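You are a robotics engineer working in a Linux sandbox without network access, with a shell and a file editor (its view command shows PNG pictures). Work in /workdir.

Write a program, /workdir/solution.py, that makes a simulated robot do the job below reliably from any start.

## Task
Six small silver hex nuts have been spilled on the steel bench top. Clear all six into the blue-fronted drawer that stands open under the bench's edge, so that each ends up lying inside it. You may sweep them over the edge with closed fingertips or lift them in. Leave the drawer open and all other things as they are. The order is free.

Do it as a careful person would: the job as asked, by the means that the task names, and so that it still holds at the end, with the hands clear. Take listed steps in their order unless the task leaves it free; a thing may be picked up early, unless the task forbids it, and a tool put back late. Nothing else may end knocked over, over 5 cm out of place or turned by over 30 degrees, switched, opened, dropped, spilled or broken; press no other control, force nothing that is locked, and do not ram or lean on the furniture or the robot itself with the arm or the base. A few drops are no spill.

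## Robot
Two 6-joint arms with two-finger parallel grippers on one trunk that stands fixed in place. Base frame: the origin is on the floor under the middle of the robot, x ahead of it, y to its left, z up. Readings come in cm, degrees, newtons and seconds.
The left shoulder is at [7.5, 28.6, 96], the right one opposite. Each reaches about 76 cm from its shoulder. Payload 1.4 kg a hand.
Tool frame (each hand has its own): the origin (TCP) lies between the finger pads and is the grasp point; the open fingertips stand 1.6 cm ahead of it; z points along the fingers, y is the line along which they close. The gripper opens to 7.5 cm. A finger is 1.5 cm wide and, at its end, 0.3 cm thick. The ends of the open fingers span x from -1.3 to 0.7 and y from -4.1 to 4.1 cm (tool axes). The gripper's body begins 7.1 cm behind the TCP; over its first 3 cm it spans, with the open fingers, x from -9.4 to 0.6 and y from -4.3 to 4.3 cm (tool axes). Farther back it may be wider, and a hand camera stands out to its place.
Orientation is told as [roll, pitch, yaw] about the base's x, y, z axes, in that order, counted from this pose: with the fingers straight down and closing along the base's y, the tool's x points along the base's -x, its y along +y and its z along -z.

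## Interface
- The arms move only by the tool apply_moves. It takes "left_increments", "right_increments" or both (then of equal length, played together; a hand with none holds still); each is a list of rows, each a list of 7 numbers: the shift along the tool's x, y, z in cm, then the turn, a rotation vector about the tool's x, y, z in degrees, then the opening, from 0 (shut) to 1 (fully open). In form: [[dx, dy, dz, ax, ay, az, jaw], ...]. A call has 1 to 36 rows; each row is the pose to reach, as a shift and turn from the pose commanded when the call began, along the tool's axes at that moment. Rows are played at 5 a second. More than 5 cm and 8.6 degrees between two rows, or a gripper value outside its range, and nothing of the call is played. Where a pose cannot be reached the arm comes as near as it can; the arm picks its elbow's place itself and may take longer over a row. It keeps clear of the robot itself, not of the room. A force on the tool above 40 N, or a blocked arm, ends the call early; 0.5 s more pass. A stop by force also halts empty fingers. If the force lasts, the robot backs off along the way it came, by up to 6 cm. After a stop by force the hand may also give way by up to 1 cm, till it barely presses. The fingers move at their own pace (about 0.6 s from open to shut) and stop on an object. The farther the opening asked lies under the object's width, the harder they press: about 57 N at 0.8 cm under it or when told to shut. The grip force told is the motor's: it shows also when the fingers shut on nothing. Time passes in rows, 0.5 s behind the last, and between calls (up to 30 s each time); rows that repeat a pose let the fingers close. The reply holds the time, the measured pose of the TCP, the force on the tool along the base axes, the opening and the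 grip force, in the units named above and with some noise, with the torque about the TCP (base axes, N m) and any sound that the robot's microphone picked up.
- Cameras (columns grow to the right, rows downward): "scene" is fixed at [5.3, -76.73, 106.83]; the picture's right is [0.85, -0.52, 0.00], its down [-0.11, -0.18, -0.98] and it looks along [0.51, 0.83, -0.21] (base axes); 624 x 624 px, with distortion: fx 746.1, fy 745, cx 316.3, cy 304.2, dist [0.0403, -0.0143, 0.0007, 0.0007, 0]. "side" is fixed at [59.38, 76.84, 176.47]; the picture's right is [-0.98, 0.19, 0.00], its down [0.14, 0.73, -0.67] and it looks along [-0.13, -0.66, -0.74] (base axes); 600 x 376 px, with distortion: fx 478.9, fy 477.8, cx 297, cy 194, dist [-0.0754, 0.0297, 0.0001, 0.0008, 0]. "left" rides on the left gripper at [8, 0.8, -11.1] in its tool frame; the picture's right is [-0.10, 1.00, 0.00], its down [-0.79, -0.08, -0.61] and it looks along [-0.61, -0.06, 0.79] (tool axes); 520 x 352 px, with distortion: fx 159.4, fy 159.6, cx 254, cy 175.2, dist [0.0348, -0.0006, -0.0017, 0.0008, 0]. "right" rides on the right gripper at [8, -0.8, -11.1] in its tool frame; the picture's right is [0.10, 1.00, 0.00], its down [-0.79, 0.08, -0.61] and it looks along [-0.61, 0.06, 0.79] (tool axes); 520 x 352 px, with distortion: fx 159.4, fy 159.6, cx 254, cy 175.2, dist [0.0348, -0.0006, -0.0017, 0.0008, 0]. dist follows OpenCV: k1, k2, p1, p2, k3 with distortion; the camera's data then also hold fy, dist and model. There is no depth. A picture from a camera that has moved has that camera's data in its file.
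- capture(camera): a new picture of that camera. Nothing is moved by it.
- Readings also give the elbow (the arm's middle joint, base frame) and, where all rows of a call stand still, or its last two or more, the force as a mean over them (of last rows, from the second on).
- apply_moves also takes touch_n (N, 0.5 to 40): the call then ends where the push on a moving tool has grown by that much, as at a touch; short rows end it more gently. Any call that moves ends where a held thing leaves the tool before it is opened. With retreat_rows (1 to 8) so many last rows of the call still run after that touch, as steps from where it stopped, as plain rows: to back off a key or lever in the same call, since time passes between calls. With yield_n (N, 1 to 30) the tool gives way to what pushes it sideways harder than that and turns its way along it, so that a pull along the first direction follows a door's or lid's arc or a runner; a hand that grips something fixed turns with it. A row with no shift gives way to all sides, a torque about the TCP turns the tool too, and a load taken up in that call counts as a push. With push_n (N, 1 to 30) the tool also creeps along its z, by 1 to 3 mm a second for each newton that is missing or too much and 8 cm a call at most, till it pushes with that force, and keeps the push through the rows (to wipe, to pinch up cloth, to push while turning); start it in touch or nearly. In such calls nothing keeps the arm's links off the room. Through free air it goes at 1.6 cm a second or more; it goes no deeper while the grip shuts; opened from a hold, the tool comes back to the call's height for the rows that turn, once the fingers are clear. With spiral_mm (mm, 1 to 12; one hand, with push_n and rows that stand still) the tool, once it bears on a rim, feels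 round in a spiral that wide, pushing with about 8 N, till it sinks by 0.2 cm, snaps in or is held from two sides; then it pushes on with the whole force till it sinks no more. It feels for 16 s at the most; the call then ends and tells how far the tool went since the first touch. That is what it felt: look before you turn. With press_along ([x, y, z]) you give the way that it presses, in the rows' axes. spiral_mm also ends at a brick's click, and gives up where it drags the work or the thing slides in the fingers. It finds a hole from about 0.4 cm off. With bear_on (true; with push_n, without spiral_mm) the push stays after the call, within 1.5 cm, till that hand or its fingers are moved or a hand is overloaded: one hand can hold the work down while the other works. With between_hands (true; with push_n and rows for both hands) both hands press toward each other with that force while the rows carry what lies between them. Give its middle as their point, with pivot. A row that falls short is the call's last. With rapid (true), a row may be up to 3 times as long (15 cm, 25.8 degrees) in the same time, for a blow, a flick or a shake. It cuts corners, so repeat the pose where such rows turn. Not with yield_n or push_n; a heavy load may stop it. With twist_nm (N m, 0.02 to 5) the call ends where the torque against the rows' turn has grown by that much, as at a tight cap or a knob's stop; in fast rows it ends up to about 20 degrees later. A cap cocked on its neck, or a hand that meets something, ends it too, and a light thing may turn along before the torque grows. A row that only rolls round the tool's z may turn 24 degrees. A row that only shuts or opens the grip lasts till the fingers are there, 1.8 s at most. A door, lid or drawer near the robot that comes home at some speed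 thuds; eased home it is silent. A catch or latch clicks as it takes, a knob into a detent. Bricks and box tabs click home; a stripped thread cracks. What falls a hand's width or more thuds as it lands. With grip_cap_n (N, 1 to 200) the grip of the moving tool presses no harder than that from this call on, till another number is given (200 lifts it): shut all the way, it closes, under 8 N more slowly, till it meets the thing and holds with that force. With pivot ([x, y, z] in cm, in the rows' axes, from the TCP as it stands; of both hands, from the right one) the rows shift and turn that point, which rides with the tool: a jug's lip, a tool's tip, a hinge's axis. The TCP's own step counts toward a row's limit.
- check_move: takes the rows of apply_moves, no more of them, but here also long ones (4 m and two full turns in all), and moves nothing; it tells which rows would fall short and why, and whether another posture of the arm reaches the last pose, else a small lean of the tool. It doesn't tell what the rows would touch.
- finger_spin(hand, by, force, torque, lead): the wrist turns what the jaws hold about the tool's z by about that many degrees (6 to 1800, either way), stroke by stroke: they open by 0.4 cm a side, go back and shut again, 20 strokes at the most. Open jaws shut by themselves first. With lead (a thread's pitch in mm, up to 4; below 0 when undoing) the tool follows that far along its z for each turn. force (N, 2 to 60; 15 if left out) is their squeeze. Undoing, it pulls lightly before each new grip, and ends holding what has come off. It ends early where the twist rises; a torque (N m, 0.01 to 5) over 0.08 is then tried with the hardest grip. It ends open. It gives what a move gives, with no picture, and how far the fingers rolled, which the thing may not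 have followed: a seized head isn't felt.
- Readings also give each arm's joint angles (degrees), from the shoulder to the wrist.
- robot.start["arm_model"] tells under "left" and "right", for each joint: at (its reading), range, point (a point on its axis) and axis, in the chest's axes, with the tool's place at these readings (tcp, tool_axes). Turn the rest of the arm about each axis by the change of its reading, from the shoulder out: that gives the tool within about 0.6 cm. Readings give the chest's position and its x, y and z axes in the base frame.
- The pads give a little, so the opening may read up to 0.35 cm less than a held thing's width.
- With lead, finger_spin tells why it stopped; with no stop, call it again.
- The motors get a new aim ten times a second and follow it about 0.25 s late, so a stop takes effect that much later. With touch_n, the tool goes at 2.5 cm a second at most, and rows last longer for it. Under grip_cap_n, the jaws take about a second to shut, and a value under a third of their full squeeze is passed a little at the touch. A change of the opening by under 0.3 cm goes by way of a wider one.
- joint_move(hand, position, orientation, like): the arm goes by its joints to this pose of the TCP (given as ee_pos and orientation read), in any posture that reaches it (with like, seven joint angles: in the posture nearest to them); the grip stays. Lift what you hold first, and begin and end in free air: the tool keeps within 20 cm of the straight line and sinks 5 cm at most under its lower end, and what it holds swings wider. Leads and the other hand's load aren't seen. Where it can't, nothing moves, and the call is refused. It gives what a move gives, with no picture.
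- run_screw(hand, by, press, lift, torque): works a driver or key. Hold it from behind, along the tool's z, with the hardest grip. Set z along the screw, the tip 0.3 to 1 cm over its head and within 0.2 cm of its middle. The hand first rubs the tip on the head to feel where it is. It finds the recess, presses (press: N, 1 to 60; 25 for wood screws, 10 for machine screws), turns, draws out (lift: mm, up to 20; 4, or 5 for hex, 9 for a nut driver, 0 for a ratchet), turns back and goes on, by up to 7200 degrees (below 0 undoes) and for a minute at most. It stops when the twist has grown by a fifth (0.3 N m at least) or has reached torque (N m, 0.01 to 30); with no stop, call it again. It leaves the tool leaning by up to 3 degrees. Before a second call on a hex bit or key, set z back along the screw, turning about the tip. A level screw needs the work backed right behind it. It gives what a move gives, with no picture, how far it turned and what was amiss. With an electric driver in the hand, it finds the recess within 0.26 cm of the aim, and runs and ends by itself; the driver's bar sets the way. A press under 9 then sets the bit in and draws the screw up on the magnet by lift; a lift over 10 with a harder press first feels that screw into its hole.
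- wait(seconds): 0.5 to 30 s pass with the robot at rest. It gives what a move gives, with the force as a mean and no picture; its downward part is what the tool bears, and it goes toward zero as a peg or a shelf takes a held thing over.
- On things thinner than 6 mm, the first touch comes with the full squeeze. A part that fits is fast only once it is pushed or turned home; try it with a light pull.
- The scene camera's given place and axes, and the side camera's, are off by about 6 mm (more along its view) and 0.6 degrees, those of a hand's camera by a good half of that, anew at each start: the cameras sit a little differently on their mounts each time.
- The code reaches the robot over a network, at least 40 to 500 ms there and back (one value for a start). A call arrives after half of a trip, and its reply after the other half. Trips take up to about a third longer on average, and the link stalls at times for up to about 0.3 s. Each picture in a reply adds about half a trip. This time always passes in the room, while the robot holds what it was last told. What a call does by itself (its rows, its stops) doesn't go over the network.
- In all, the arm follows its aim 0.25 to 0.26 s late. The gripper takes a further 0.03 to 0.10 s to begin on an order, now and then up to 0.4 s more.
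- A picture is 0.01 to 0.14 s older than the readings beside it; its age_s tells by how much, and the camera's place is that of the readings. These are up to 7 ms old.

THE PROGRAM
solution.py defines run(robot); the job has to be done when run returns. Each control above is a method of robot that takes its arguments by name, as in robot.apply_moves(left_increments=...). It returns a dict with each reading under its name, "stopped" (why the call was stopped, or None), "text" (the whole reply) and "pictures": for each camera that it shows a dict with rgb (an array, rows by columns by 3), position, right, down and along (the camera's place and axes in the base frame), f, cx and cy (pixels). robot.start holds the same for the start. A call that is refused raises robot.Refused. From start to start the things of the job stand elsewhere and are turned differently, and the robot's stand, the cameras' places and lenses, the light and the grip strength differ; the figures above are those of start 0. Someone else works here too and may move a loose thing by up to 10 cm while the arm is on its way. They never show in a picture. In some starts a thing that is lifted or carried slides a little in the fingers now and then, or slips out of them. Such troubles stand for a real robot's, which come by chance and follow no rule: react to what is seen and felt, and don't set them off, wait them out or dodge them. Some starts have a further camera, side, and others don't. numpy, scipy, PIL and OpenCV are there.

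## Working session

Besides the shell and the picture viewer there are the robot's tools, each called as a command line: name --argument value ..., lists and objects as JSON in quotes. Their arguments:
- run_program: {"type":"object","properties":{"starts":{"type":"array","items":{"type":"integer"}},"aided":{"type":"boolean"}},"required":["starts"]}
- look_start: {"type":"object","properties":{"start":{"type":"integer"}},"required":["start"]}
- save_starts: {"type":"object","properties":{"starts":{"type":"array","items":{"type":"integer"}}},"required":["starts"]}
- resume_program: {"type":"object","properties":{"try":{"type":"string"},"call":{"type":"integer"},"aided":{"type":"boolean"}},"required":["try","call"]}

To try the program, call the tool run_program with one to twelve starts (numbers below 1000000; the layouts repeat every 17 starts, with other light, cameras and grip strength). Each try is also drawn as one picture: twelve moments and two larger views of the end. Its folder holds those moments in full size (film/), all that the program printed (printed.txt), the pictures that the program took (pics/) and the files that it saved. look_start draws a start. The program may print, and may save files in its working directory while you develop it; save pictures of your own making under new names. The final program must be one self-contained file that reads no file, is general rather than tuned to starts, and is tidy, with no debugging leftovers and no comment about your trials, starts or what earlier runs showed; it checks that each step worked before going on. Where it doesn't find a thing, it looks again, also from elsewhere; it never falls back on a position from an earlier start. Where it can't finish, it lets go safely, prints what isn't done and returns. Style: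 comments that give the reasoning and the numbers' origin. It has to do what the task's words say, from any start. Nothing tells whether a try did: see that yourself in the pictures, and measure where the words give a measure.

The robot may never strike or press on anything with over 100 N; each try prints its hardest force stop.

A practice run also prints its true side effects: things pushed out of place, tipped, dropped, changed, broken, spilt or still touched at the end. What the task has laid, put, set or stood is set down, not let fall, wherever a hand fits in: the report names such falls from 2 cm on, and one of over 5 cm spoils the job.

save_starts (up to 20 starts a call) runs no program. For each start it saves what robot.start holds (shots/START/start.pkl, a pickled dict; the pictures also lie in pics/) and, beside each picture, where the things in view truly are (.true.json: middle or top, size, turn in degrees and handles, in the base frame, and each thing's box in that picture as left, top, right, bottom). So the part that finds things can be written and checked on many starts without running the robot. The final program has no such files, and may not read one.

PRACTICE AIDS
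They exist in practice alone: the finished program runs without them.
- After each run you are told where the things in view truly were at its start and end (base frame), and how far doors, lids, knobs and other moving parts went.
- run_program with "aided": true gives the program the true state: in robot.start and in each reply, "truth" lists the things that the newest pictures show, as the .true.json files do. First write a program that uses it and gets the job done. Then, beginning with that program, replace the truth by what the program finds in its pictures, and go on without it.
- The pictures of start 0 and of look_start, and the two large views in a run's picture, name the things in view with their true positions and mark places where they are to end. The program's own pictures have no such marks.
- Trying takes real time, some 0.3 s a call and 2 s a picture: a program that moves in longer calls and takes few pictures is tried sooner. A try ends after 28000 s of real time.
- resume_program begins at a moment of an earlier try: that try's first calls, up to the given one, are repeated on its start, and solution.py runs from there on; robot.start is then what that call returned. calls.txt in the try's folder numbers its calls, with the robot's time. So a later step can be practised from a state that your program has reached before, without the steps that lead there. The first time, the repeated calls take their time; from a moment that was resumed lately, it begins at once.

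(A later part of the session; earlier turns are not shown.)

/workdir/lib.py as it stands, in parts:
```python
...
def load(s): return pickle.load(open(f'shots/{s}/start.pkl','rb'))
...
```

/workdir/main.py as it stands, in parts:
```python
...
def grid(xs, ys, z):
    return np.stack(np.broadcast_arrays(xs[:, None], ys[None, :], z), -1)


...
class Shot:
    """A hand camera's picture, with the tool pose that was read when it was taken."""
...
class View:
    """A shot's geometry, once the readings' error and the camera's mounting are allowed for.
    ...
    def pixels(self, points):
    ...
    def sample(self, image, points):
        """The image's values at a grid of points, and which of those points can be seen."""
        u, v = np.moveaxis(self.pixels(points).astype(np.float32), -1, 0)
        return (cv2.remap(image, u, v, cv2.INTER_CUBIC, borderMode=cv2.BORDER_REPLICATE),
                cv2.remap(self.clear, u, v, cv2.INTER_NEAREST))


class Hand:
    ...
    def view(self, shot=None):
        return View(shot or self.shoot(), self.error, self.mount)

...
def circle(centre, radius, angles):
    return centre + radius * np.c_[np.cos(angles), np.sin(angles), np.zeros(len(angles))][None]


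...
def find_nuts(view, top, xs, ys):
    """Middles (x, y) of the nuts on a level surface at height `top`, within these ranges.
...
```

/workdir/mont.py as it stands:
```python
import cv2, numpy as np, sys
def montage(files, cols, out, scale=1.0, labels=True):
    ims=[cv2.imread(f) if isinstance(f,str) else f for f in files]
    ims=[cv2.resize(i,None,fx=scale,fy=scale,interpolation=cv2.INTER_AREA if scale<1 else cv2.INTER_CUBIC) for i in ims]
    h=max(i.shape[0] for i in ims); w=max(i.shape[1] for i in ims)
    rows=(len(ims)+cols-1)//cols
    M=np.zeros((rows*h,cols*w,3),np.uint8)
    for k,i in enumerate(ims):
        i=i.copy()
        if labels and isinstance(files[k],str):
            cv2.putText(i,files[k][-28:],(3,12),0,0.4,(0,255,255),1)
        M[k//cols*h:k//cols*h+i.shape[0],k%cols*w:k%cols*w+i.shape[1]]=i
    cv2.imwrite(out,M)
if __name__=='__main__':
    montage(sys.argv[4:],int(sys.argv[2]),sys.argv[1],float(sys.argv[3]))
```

```bash
cd /workdir; f(){ grep -v '   mv' runs/$1/dev.txt | sed 's/array//g; s/  */ /g' | cut -c1-150; }; f 008_start16; echo; f 008_start5 | sed -n 1,48p; grep -E 'SURVEY|TROUBLE' runs/008_start{0,12}/dev.txt -h | cut -c1-150
```

```text
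MOUNT [-0.38 -0.03 0.02]
BENCH left [34.47 22.68 5.45 82.26] [ 0.27 -1.54 -2.57]
SURVEY 12 left [[54.3, 24.0], [52.8, 7.0], [46.9, 15.4], [55.1, -7.2], [38.1, 12.7], [62.9, 11.5]]
NEAR 14 left top 82.26 2 [37.67 12.7 ] off [ 1.2 -0.48] tilt 15
FELT 25 left [37.45 12.65 81.89] rel top -0.36 []
NEAR 26 left top 81.64 2 [38.17 12.4 ] off [0.41 0.12] tilt 16
FELT 33 left [37.75 12.55 81.87] rel top -0.38 []
NEAR 34 left top 81.62 2 [38.27 12.4 ] off [0.19 0.11] tilt 15
PICKED 36 left w 1.52 tip [37.23 12.69 84.16] [([37.4, 12.5, 84.6], 2)]
GAP 40 left [ 0.97 -1.07 -1.82 0.2 0. 0.57]
FELT 54 left [30.04 17.6 66.72] rel top -15.53 [([30.1, 17.3, 67.0], 66.4)]
DONE 57 left
SURVEY 61 left [[47.3, 15.4], [55.0, 24.3], [53.4, 6.8], [56.0, -8.1]]
NEAR 63 left top 81.62 2 [47.37 15.3 ] off [1.84 0.07] tilt 14
FELT 73 left [47.7 15.25 81.84] rel top -0.41 []
NEAR 74 left top 81.59 1 [47.47 15.3 ] off [-0.57 -0.03] tilt 16
FELT 82 left [46.99 15.47 81.82] rel top -0.43 []
NEAR 83 left top 81.57 1 [47.47 15.3 ] off [0.17 0. ] tilt 15
PICKED 85 left w 1.52 tip [46.48 15.47 83.92] [([47.0, 15.1, 84.4], 2)]
GAP 89 left [ 0.74 -1.13 -2.02 0.17 0. 0.57]
FELT 104 left [30.1 14.9 66.71] rel top -15.55 [([30.1, 14.1, 67.0], 66.3)]
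DONE 107 left
SURVEY 111 left [[55.0, 24.4], [53.4, 6.7], [64.6, 4.6], [56.0, -8.2]]
NEAR 113 left top 81.58 1 [53.37 6.4 ] off [ 2.08 -0.55] tilt 23
FELT 123 left [53.49 6.19 81.86] rel top -0.39 []
NEAR 124 left top 81.61 1 [53.57 6.4 ] off [-0.29 0.22] tilt 24
PICKED 126 left w 1.52 tip [52.91 6.08 83.82] [([52.5, 6.0, 84.3], 2)]
GAP 130 left [ 0.6 -1.2 -2.14 0.15 0. 0.55]
FELT 144 left [30.29 12.3 67.17] rel top -15.08 [([30.3, 12.4, 67.5], 66.8)]
DONE 147 left
SURVEY 151 left [[55.0, 24.4], [65.1, 4.3], [56.0, -8.3], [64.2, 11.5]]
NEAR 153 left top 81.58 1 [55.27 24.2 ] off [ 1.9 -0.2] tilt 15
FELT 163 left [55.37 24.24 81.82] rel top -0.43 [([30.1, 12.4, 67.2], 66.2)]
NEAR 164 left top 81.57 1 [55.37 24.2 ] off [-0.34 -0.04] tilt 16
FELT 171 left [54.77 24.31 81.85] rel top -0.41 [([30.1, 12.4, 67.2], 66.2)]
NEAR 172 left top 81.60 1 [55.37 24.2 ] off [ 0.26 -0.04] tilt 15
PICKED 174 left w 1.72 tip [54.5 24.19 83.72] [([54.7, 24.1, 84.2], 2)]
GAP 178 left [ 0.34 -1.25 -2.17 0.12 0. 0.54]
FELT 192 left [30.01 10.02 66.83] rel top -15.43 [([30.1, 12.4, 67.2], 66.2), ([30.0, 9.5, 67.0], 66.4)]
DONE 195 left
SURVEY 199 left [[64.5, 4.7], [56.0, -8.2]]
nuts_near TROUBLE 201 no nut lies where one was seen
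pick TROUBLE 201 no nut lies where one was seen
SURVEY 206 left [[55.7, -8.2]]
COUNT 208 left 4
MOUNT [ 0.04 -0.12 -0.03]
BENCH right [35.09 23.15 4.84 81.74] [ 0.02 0.66 -0.4 ]
SURVEY 219 right [[56.4, -8.0], [63.6, -12.6]]
NEAR 221 right top 81.74 2 [56.29 -7.4 ] off [1.91 0.97] tilt 27
FELT 230 right [56.46 -7.15 82.23] rel top 0.49 [([30.1, 12.4, 67.2], 66.2)]
NEAR 231 right top 81.98 1 [55.99 -7.5 ] off [-0.81 -0.13] tilt 27
FELT 239 right [55.44 -7.69 82.2 ] rel top 0.46 [([30.1, 12.4, 67.2], 66.2)]
NEAR 240 right top 81.95 1 [55.99 -7.5 ] off [ 0.33 -0.04] tilt 27
PICKED 242 right w 1.52 tip [55.25 -7.89 83.91] [([55.4, -8.1, 84.0], 2)]
GAP 246 right [ 0.2 0.51 0.65 0.15 0. -0.09]
FELT 260 right [30.64 -0.63 66.78] rel top -14.96 [([30.1, 12.4, 67.2], 66.2), ([30.3, -0.6, 67.0], 66.3)]
DONE 263 right
SURVEY 267 right [[63.3, -12.7]]
NEAR 269 right top 81.95 1 [ 63.89 -12.1 ] off [2.68 0.2 ] tilt 44
FELT 278 right [ 64.33 -12.06 82.37] rel top 0.63 [([30.1, 12.4, 67.2], 66.2)]
nuts_near TROUBLE 279 no nut lies where one was seen
pick TROUBLE 279 no nut lies where one was seen
SURVEY 284 right [[63.2, -12.4], [65.3, 3.5]]
NEAR 286 right top 81.95 1 [ 63.39 -12. ] off [2.16 0.26] tilt 45
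FELT 293 right [ 63.51 -12.05 83.44] rel top 1.71 [([30.1, 12.4, 67.2], 66.2)]
nuts_near TROUBLE 294 no nut lies where one was seen
pick TROUBLE 294 no nut lies where one was seen
SURVEY 299 right [[63.3, -12.4]]
NEAR 301 right top 81.95 1 [ 63.79 -12.3 ] off [2.22 0.34] tilt 45
FELT 310 right [ 64.36 -12.14 82.45] rel top 0.71 [([30.1, 12.4, 67.2], 66.2)]
nuts_near TROUBLE 311 no nut lies where one was seen
pick TROUBLE 311 no nut lies where one was seen
SURVEY 316 right [[63.3, -12.3]]
COUNT 318 right 5

MOUNT [ 0.08 0.33 -0.43]
BENCH left [39.91 28.02 -5.29 82.07] [ 0.16 0.41 -0.63]
SURVEY 12 left [[48.4, 6.6], [54.0, 13.2], [42.6, 2.1], [60.6, 7.2]]
NEAR 14 left top 82.07 3 [42.21 1.5 ] off [ 1.43 -0.76] tilt 15
FELT 24 left [42.5 1.35 82.25] rel top 0.19 []
NEAR 25 left top 82.00 2 [42.01 1.5 ] off [-0.82 -0.18] tilt 16
FELT 32 left [41.46 1.87 82.28] rel top 0.21 []
NEAR 33 left top 82.03 1 [42.21 1.5 ] off [0.47 0.16] tilt 15
FELT 41 left [42.09 1.46 82.28] rel top 0.22 []
NEAR 42 left top 82.03 2 [42.11 1.6 ] off [-0.4 0.12] tilt 16
FELT 50 left [41.44 2. 82.24] rel top 0.17 []
NEAR 51 left top 81.99 1 [42.11 1.5 ] off [0.49 0.01] tilt 15
PICKED 53 left w 1.52 tip [41.33 2.17 84.08] [([41.7, 2.3, 84.1], 2)]
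GAP 57 left [-0.36 0.3 -0.97 0.31 0. 0.1 ]
FELT 71 left [35.45 6.65 66.92] rel top -15.15 [([35.2, 6.5, 67.0], 66.4)]
DONE 74 left
SURVEY 78 left [[54.1, 13.2], [48.5, 6.6], [60.8, 7.1], [70.8, 1.1]]
NEAR 80 left top 81.99 2 [48.21 6.1 ] off [ 1.66 -1.06] tilt 15
FELT 90 left [48.15 5.87 82.25] rel top 0.19 []
NEAR 91 left top 82.00 1 [48.11 6.2 ] off [-0.53 0.27] tilt 16
FELT 98 left [47.41 6.42 82.23] rel top 0.16 []
NEAR 99 left top 81.98 1 [48.21 6.3 ] off [0.41 0.28] tilt 15
FELT 107 left [48.2 6.22 82.21] rel top 0.15 []
NEAR 108 left top 81.96 1 [48.21 6.3 ] off [-0.37 0.07] tilt 16
PICKED 110 left w 1.75 tip [47.87 6.58 84.45] [([47.6, 7.1, 84.5], 2)]
GAP 114 left [-0.21 0.28 -1.06 0.3 -0. 0.05]
FELT 127 left [35.6 4.2 67.59] rel top -14.48 [([35.4, 4.9, 67.6], 67.1)]
DONE 130 left
SURVEY 134 left [[60.8, 7.1], [54.2, 13.1], [70.7, 1.1]]
NEAR 136 left top 81.97 1 [53.91 12.7 ] off [ 1.46 -0.8 ] tilt 19
FELT 146 left [53.94 12.64 82.23] rel top 0.16 [([35.5, 4.7, 67.2], 66.2)]
NEAR 147 left top 81.98 1 [53.81 12.8 ] off [-0.48 0.11] tilt 20
FELT 154 left [53.24 12.92 82.21] rel top 0.15 [([35.5, 4.7, 67.2], 66.2)]
NEAR 155 left top 81.96 1 [53.91 12.8 ] off [0.36 0.11] tilt 19
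FELT 163 left [53.89 12.69 82.23] rel top 0.16 [([35.5, 4.7, 67.2], 66.2)]
NEAR 164 left top 81.98 1 [53.81 12.8 ] off [-0.42 0.08] tilt 20
FELT 172 left [53.31 13.03 82.19] rel top 0.13 [([35.5, 4.7, 67.2], 66.2)]
NEAR 173 left top 81.94 1 [53.91 12.9 ] off [0.3 0.08] tilt 19
PICKED 175 left w 1.7 tip [53.07 13.14 84.1 ] [([53.2, 13.3, 84.2], 2)]
GAP 179 left [-0.06 0.24 -1.07 0.34 0. 0.03]
FELT 194 left [35.56 1.72 66.93] rel top -15.13 [([35.5, 4.7, 67.2], 66.2), ([35.3, 2.0, 66.9], 66.4)]
DONE 197 left
SURVEY 201 left [[60.9, 7.1], [70.6, 1.5]]
NEAR 203 left top 81.95 1 [60.81 6.3 ] off [ 1.71 -1.19] tilt 38
FELT 212 left [61.16 6.01 82.48] rel top 0.41 [([35.5, 4.7, 67.2], 66.2)]
NEAR 213 left top 82.23 1 [60.31 6.5 ] off [-1.12 0.13] tilt 38
FELT 221 left [60.09 6.63 82.48] rel top 0.41 [([35.5, 4.7, 67.2], 66.2)]
NEAR 222 left top 82.23 1 [60.41 6.7 ] off [0.12 0.19] tilt 37
SURVEY 12 left [[51.7, 10.4], [47.4, 6.2], [56.6, -8.0], [68.3, 3.5]]
SURVEY 54 left [[52.0, 10.4], [56.9, -8.3], [69.3, 2.9]]
SURVEY 104 left [[57.0, -8.3], [69.6, 2.8]]
nuts_near TROUBLE 108 no nut lies where one was seen
pick TROUBLE 108 no nut lies where one was seen
SURVEY 113 left [[57.1, -8.3], [69.1, 2.9]]
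pick TROUBLE 114 a place was out of reach
SURVEY 119 left [[57.1, -8.0], [69.1, 2.9]]
pick TROUBLE 120 a place was out of reach
SURVEY 125 left [[57.1, -8.0]]
SURVEY 138 right [[57.8, -9.3], [54.5, -16.2], [65.8, -14.5], [65.4, -27.2]]
SURVEY 206 right [[57.8, -9.3], [65.4, -27.4], [65.8, -14.5]]
SURVEY 263 right [[65.8, -14.6], [65.4, -27.4]]
SURVEY 320 right [[65.7, -14.5]]
SURVEY 368 right []
SURVEY 12 left [[53.0, 9.3], [48.7, -4.6], [43.3, -6.7], [39.2, 6.8], [65.2, 6.1], [59.5, -7.6]]
SURVEY 52 left [[43.3, -6.7], [53.1, 9.3], [48.7, -4.6], [65.6, 6.0]]
SURVEY 102 left [[43.3, -6.7], [48.7, -4.5], [65.0, 6.2]]
nuts_near TROUBLE 104 no nut lies where one was seen
pick TROUBLE 104 no nut lies where one was seen
SURVEY 109 left [[43.1, -7.0], [48.6, -4.8], [64.9, 6.2]]
nuts_near TROUBLE 111 no nut lies where one was seen
pick TROUBLE 111 no nut lies where one was seen
SURVEY 116 left [[43.2, -7.0], [48.6, -4.9], [64.9, 6.3], [59.3, -7.3]]
nuts_near TROUBLE 118 no nut lies where one was seen
pick TROUBLE 118 no nut lies where one was seen
SURVEY 123 left [[43.1, -6.9], [48.6, -4.8], [66.2, -1.8], [59.2, -7.2]]
nuts_near TROUBLE 146 no nut lies where one was seen
pick TROUBLE 146 no nut lies where one was seen
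SURVEY 151 left [[48.7, -4.6], [43.3, -6.7], [66.0, -1.3], [64.9, 6.2]]
nuts_near TROUBLE 165 no nut lies where one was seen
pick TROUBLE 165 no nut lies where one was seen
SURVEY 170 left [[43.3, -6.7], [48.7, -4.6], [65.0, 6.2]]
SURVEY 183 right [[50.6, -14.0], [43.2, -5.7], [48.7, -3.6], [60.2, -7.1]]
SURVEY 239 right [[50.4, -14.1], [48.5, -3.7], [59.9, -7.3]]
SURVEY 288 right [[50.3, -14.1], [59.8, -7.3]]
SURVEY 337 right [[59.9, -7.2]]
SURVEY 401 right []
```

```bash
cd /workdir && awk '$2>=285 && $2<=294' runs/008_start16/dev.txt | grep mv | cut -c1-130; awk '$2>=21 && $2<=50' runs/008_start5/dev.txt | grep mv | cut -c1-130; grep -h -E 'BENCH|MOUNT' runs/008_*/dev.txt
```

```text
   mv 285 r 392.5 aim [ 61.59 -13.61  86.45] lag [0.16 0.07 0.68] F [-1.8, 0.1, 1.6] w 4.21
   mv 287 r 394.7 aim [ 63.17 -12.11  83.75] lag [ 0.05 -0.19  0.51] F [-8.1, -2.1, 1.8] w 4.21
   mv 288 r 396.0 aim [ 63.28 -11.85  83.25] lag [-0.06 -0.3   0.33] F [-3.7, -3.1, 0.7] w 4.21
   mv 289 r 397.3 aim [ 63.28 -11.85  82.85] lag [ 0.09 -0.26  0.68] F [-2.7, -1.1, 2.1] w 4.17
   mv 290 r 398.5 aim [ 63.28 -11.85  82.45] lag [ 0.13 -0.25  1.04] F [-2.3, -2.5, 3.5] w 4.17
   mv 291 r 399.9 aim [ 63.28 -11.85  82.05] lag [ 0.16 -0.23  1.42] F [-3.8, -2.0, 4.0] w 4.17
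   mv 292 r 401.2 aim [ 63.28 -11.85  81.65] lag [ 0.23 -0.21  1.77] F [-5.9, -3.9, 5.7] w 4.17
   mv 293 r 402.3 aim [ 63.28 -11.85  82.26] lag [ 0.23 -0.2   1.18] F [-8.4, -2.5, 3.5] w 4.17
   mv 21 l 25.6 aim [42.18  1.28 81.37] lag [0.3  0.01 0.91] F [0.3, 0.0, 2.5] w 4.2
   mv 22 l 26.7 aim [42.18  1.28 80.97] lag [0.3  0.02 1.3 ] F [1.5, 0.2, 4.3] w 4.2
   mv 23 l 27.9 aim [42.18  1.28 80.57] lag [0.29 0.03 1.66] F [-2.5, 1.5, 7.0] w 4.17
   mv 24 l 28.9 aim [42.18  1.28 81.15] lag [0.32 0.07 1.11] F [-2.7, 1.7, 4.1] w 4.2
   mv 26 l 30.8 aim [42.18  1.28 84.8 ] lag [-0.28  0.53 -0.99] F [-2.5, 3.2, -2.2] w 4.2
   mv 27 l 32.3 aim [41.42  1.63 83.  ] lag [ 0.06  0.27 -0.57] F [4.5, -1.9, -0.6] w 4.2
   mv 28 l 33.7 aim [41.42  1.63 82.  ] lag [0.03 0.25 0.29] F [5.8, -3.0, 4.3] w 4.2
   mv 29 l 34.9 aim [41.42  1.63 81.6 ] lag [0.02 0.24 0.68] F [3.6, -2.5, 4.3] w 4.2
   mv 30 l 36.0 aim [41.42  1.63 81.2 ] lag [0.03 0.26 1.05] F [3.1, -1.9, 5.3] w 4.2
   mv 31 l 37.2 aim [41.42  1.63 80.8 ] lag [0.06 0.26 1.43] F [4.2, -2.9, 7.6] w 4.2
   mv 32 l 38.2 aim [41.42  1.63 81.31] lag [0.04 0.24 0.97] F [2.1, -1.1, 3.8] w 4.2
   mv 34 l 40.1 aim [41.42  1.63 84.83] lag [-0.11  0.35 -0.96] F [1.5, -1.4, -1.0] w 4.2
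   mv 35 l 41.7 aim [41.9   1.47 83.03] lag [0.06 0.07 0.51] F [-1.5, 1.2, 2.3] w 4.2
   mv 36 l 43.0 aim [41.9   1.47 82.03] lag [ 0.16 -0.07  0.58] F [-0.3, 0.2, 2.0] w 4.2
   mv 37 l 44.2 aim [41.9   1.47 81.63] lag [ 0.17 -0.01  0.67] F [0.7, -0.1, 2.1] w 4.2
   mv 38 l 45.4 aim [41.9   1.47 81.23] lag [ 0.15 -0.05  1.04] F [1.0, -0.9, 4.1] w 4.2
   mv 39 l 46.5 aim [41.9   1.47 80.83] lag [ 0.16 -0.04  1.42] F [0.7, 0.0, 6.3] w 4.2
   mv 40 l 47.7 aim [41.9   1.47 80.43] lag [ 0.17 -0.04  1.82] F [2.0, -1.1, 7.5] w 4.2
   mv 41 l 48.7 aim [41.9   1.47 81.06] lag [ 0.19 -0.01  1.22] F [-0.8, 0.3, 4.8] w 4.2
   mv 43 l 50.6 aim [41.9   1.47 84.83] lag [-0.33  0.43 -1.23] F [0.1, 0.2, -3.1] w 4.2
   mv 44 l 52.1 aim [41.65  1.82 83.03] lag [-0.14  0.29 -0.63] F [4.1, -5.2, -0.4] w 4.2
   mv 45 l 53.5 aim [41.65  1.82 82.03] lag [-0.15  0.26  0.27] F [3.3, -2.6, 2.8] w 4.2
   mv 46 l 54.7 aim [41.65  1.82 81.63] lag [-0.18  0.24  0.64] F [3.6, -2.3, 5.2] w 4.2
   mv 47 l 55.9 aim [41.65  1.82 81.23] lag [-0.2   0.2   1.02] F [4.0, -2.7, 4.9] w 4.2
   mv 48 l 57.0 aim [41.65  1.82 80.83] lag [-0.22  0.17  1.4 ] F [2.5, -2.1, 7.2] w 4.2
   mv 49 l 58.2 aim [41.65  1.82 80.43] lag [-0.22  0.18  1.77] F [3.7, -2.8, 10.0] w 4.2
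   mv 50 l 59.2 aim [41.65  1.82 81.05] lag [-0.22  0.19  1.18] F [0.5, 0.7, 6.0] w 4.2
MOUNT [-0.81 -0.11  0.68]
BENCH left [40.1  28.25 -3.85 82.03] [-2.54 -1.96  1.14]
MOUNT [ 0.01 -0.16 -0.25]
BENCH right [39.81 27.88 -3.56 82.28] [-2.27  1.36 -3.84]
MOUNT [-0.1  -0.4   0.08]
BENCH left [34.89 22.97 -0.12 81.98] [ 0.33  0.27 -3.59]
MOUNT [ 0.12 -0.16 -0.41]
BENCH right [34.55 22.61  0.79 82.03] [-4.    0.67 -0.61]
MOUNT [-0.38 -0.03  0.02]
BENCH left [34.47 22.68  5.45 82.26] [ 0.27 -1.54 -2.57]
MOUNT [ 0.04 -0.12 -0.03]
BENCH right [35.09 23.15  4.84 81.74] [ 0.02  0.66 -0.4 ]
MOUNT [ 0.08  0.33 -0.43]
BENCH left [39.91 28.02 -5.29 82.07] [ 0.16  0.41 -0.63]
MOUNT [ 0.13  0.02 -0.18]
BENCH right [39.84 27.98 -5.09 82.17] [-0.49 -0.63  0.04]
```

```bash
cd /workdir && cat > ev.py <<'E'
import pickle,sys,glob,numpy as np,cv2,importlib
from mont import montage
import main as M
np.set_printoptions(precision=2,suppress=True,linewidth=200)
def shots(pats):
    for pat in pats:
        for f in sorted(glob.glob(f'runs/{pat}/shots.pkl')):
            for s in pickle.load(open(f,'rb')):
                s['run']=f.split('/')[1]; yield s
def crop(v,p,label,col=(0,255,255)):
    u=v.pixels(np.array(p,float)); r=max(12,int(2.6*v.shot.matrix[0,0]/((p-v.place)@v.frame[:,2])))
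    c=cv2.getRectSubPix(v.shot.rgb.astype(np.uint8)[:,:,::-1].copy(),(2*r,2*r),(float(u[0]),float(u[1])))
    c=cv2.resize(c,(130,130),interpolation=cv2.INTER_CUBIC)[::-1,::-1].copy()
    cv2.putText(c,label,(1,10),0,0.35,col,1); return c
def bench_shots(pats):
    for s in shots(pats):
        if not s['finds'] or s['finds'][0]['top']<75 or not s['truth']: continue
        sh=M.Shot(s['pic'],s['tcp'],s['axes'],s['width']); v=M.View(sh,s['error'],s['mount'])
        if v.place[2]-s['finds'][0]['top']<5.5: continue
        T=np.array([t['centre'] for t in s['truth'] if t['name']=='nut' and t['centre'][2]>80]).reshape(-1,3)
        yield s,v,s['finds'][0],T
if __name__=='__main__':
    fp=[];miss=[];n=0;tp=0
    for s,v,f,T in bench_shots(sys.argv[1:]):
        N=np.array(M.find_nuts(v,f['top'],f['xs'],f['ys'])).reshape(-1,2); n+=1
        tag=f"{s['run'][1:3]}/{s['run'][9:]}:{s['n']} {[w for w in s['who'] if w in('survey','approach','straddle','pick')][0][:3]}"
        used=set()
        for t in T:
            d=np.linalg.norm(N-t[:2],axis=1) if len(N) else np.array([9])
            if d.min()<3.3: used.add(d.argmin()); tp+=1
            elif f['xs'][0]+2.5<t[0]<f['xs'][1]-2.5 and f['ys'][0]+2.5<t[1]<f['ys'][1]-2.5 and v.sample(v.shot.grey,M.circle(np.r_[t[:2],f['top']+.8],2,np.arange(0,6.3,.3)))[1].all(): miss.append(crop(v,np.r_[t[:2],f['top']+.8],tag))
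        for k,p in enumerate(N):
            if k not in used: fp.append(crop(v,np.r_[p,f['top']+.8],tag,(0,0,255)))
    print(n,'shots tp',tp,'fp',len(fp),'miss',len(miss))
    if fp+miss: montage((fp[:48]+miss[:36]),12,'v/a.png')
E
python3 ev.py '008*' '006*'
```

```text
220 shots tp 339 fp 44 miss 4
```

View /workdir/v/a.png

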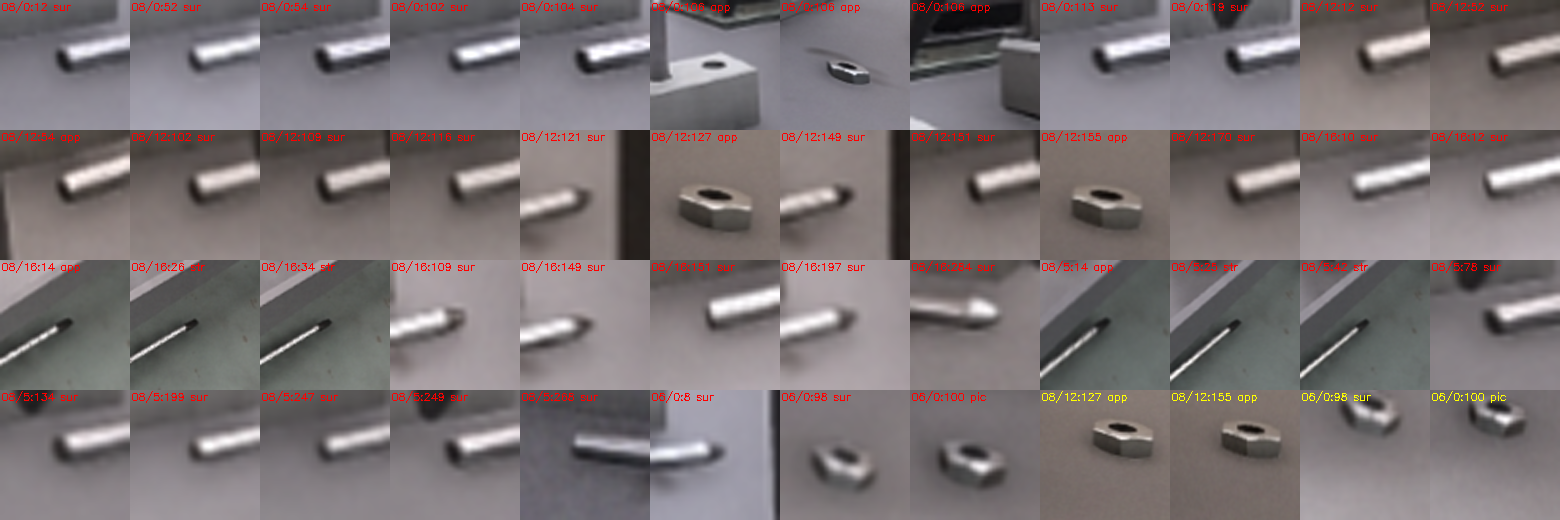

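```bash
cd /workdir && cat > feat.py <<'E'
from ev import *
def billboard(view,centre,r=2.4):
    sight=centre-view.place; sight/=np.linalg.norm(sight)
    across=np.cross(sight,M.UP); across/=np.linalg.norm(across); up=np.cross(across,sight)
    k=np.arange(-r,r+.01,0.1); a,b=np.meshgrid(k,k)
    P=centre+a[...,None]*across+b[...,None]*up
    g,vis=view.sample(view.shot.grey,P)
    return g,cv2.erode(vis,np.ones((7,7))),a,b
def feats(view,c):
    g,vis,a,b=billboard(view,c-[0,0,.4])
    L=np.log(cv2.GaussianBlur(g,(0,0),1.0)+12)
    E=np.hypot(*np.gradient(L))*vis; r=np.hypot(a,b)
    inner=E[r<1.1]
    ring=E[(r>1.45)&(r<1.9)]
    left=np.percentile(E[(r<1.2)&(a<-0.6)],90); right=np.percentile(E[(r<1.2)&(a>0.6)],90)
    W=np.maximum(E-0.03,0)*(r<2)*(abs(b)<1.1)
    # rod: contrast that runs on outward
    rod=0
    for t in np.radians(np.arange(0,360,10)):
        u=a*np.cos(t)+b*np.sin(t); w=-a*np.sin(t)+b*np.cos(t)
        rod=max(rod,min(E[(abs(u-d)<0.08)&(abs(w)<0.5)].max() for d in(1.2,1.4,1.6,1.8,2.0,2.2)))
    return np.array([np.percentile(inner,80),np.percentile(ring,95),min(left,right),abs((W*a).sum()/W.sum()),rod,rod/np.percentile(inner,80)])
if __name__=='__main__':
    TP=[];FP=[]
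    for s,v,f,T in bench_shots(sys.argv[1:]):
        for p in M.find_nuts(v,f['top'],f['xs'],f['ys']):
            d=np.linalg.norm(T[:,:2]-p,axis=1).min() if len(T) else 9
            (TP if d<4.2 else FP).append(feats(v,np.r_[p,f['top']+.8]))
    np.set_printoptions(precision=3)
    for A in(TP,FP): print(len(A)); print(np.percentile(A,[0,1,5,50,95,99,100],axis=0).T)
E
python3 feat.py '008*' '006*'
```

```text
343
[[0.064 0.116 0.16  0.234 0.285 0.306 0.318]
 [0.008 0.01  0.012 0.025 0.05  0.128 0.214]
 [0.015 0.046 0.074 0.141 0.204 0.23  0.257]
 [0.002 0.004 0.011 0.07  0.215 0.261 0.484]
 [0.005 0.005 0.006 0.013 0.038 0.058 0.217]
 [0.021 0.023 0.025 0.062 0.184 0.404 1.328]]
40
[[0.078 0.078 0.087 0.166 0.204 0.21  0.212]
 [0.019 0.043 0.098 0.18  0.213 0.256 0.279]
 [0.011 0.011 0.014 0.02  0.131 0.15  0.151]
 [0.025 0.102 0.306 0.548 0.828 0.836 0.836]
 [0.015 0.074 0.184 0.279 0.351 0.376 0.392]
 [0.156 0.49  1.156 1.633 3.992 4.018 4.026]]
```

```bash
cd /workdir && cat > blob.py <<'E'
from feat import *
def blobs(view,top,xs,ys):
    P=M.grid(np.arange(*xs,.1),np.arange(*ys,.1),top+.8)
    E=np.hypot(*np.gradient(view.shot.lightness))
    flat,vis=view.sample(E,P)
    sc=cv2.GaussianBlur(flat*vis,(0,0),5)*cv2.erode(vis,np.ones((15,15)),borderValue=0)
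    pk=(sc==cv2.dilate(sc,np.ones((21,21))))&(sc>0.03)
    return P[pk],sc[pk]
if __name__=='__main__':
    TP=[];FP=[];ims=[];nb=0
    for s,v,f,T in bench_shots(sys.argv[1:]):
        xs=(f['xs'][0],min(f['xs'][1],s['bench']['edge']+33))
        N=np.array(M.find_nuts(v,f['top'],xs,f['ys'])).reshape(-1,2); nb+=len(N)
        for p,sc in zip(*blobs(v,f['top'],xs,f['ys'])):
            ft=feats(v,p+[0,0,.4])
            if ft[-1]>0.5: continue
            d=np.linalg.norm(N-p[:2],axis=1).min() if len(N) else 9
            (TP if d<1.5 else FP).append(np.r_[sc,ft])
            if d>=1.5 and ft[0]>0.06: ims.append((ft[0],crop(v,p,f"{s['run'][9:]}:{s['n']} {ft[0]:.2f} {ft[1]:.2f} {ft[2]:.2f}")))
    np.set_printoptions(precision=3); print(nb)
    for A in(TP,FP): print(len(A)); print(np.percentile(A,[0,1,5,50,95,99,100],axis=0).T)
    ims.sort(key=lambda a:-a[0]); montage([i for _,i in ims[:48]],12,'v/a.png')
E
python3 blob.py '008*' '006*' 2>/dev/null
```

```text
383
345
[[0.118 0.133 0.151 0.245 0.296 0.307 0.318]
 [0.07  0.108 0.153 0.23  0.277 0.298 0.305]
 [0.008 0.01  0.012 0.03  0.076 0.162 0.197]
 [0.017 0.047 0.085 0.146 0.2   0.25  0.268]
 [0.    0.    0.002 0.035 0.12  0.317 0.426]
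 [0.005 0.005 0.006 0.014 0.039 0.077 0.116]
 [0.019 0.023 0.027 0.067 0.214 0.422 0.487]]
149
[[0.03  0.031 0.033 0.062 0.288 0.31  0.317]
 [0.014 0.016 0.032 0.065 0.237 0.255 0.266]
 [0.005 0.006 0.006 0.016 0.158 0.201 0.214]
 [0.    0.    0.004 0.021 0.179 0.247 0.27 ]
 [0.    0.001 0.006 0.069 0.495 0.644 0.715]
 [0.004 0.005 0.005 0.009 0.063 0.107 0.109]
 [0.029 0.034 0.045 0.179 0.467 0.488 0.494]]
```

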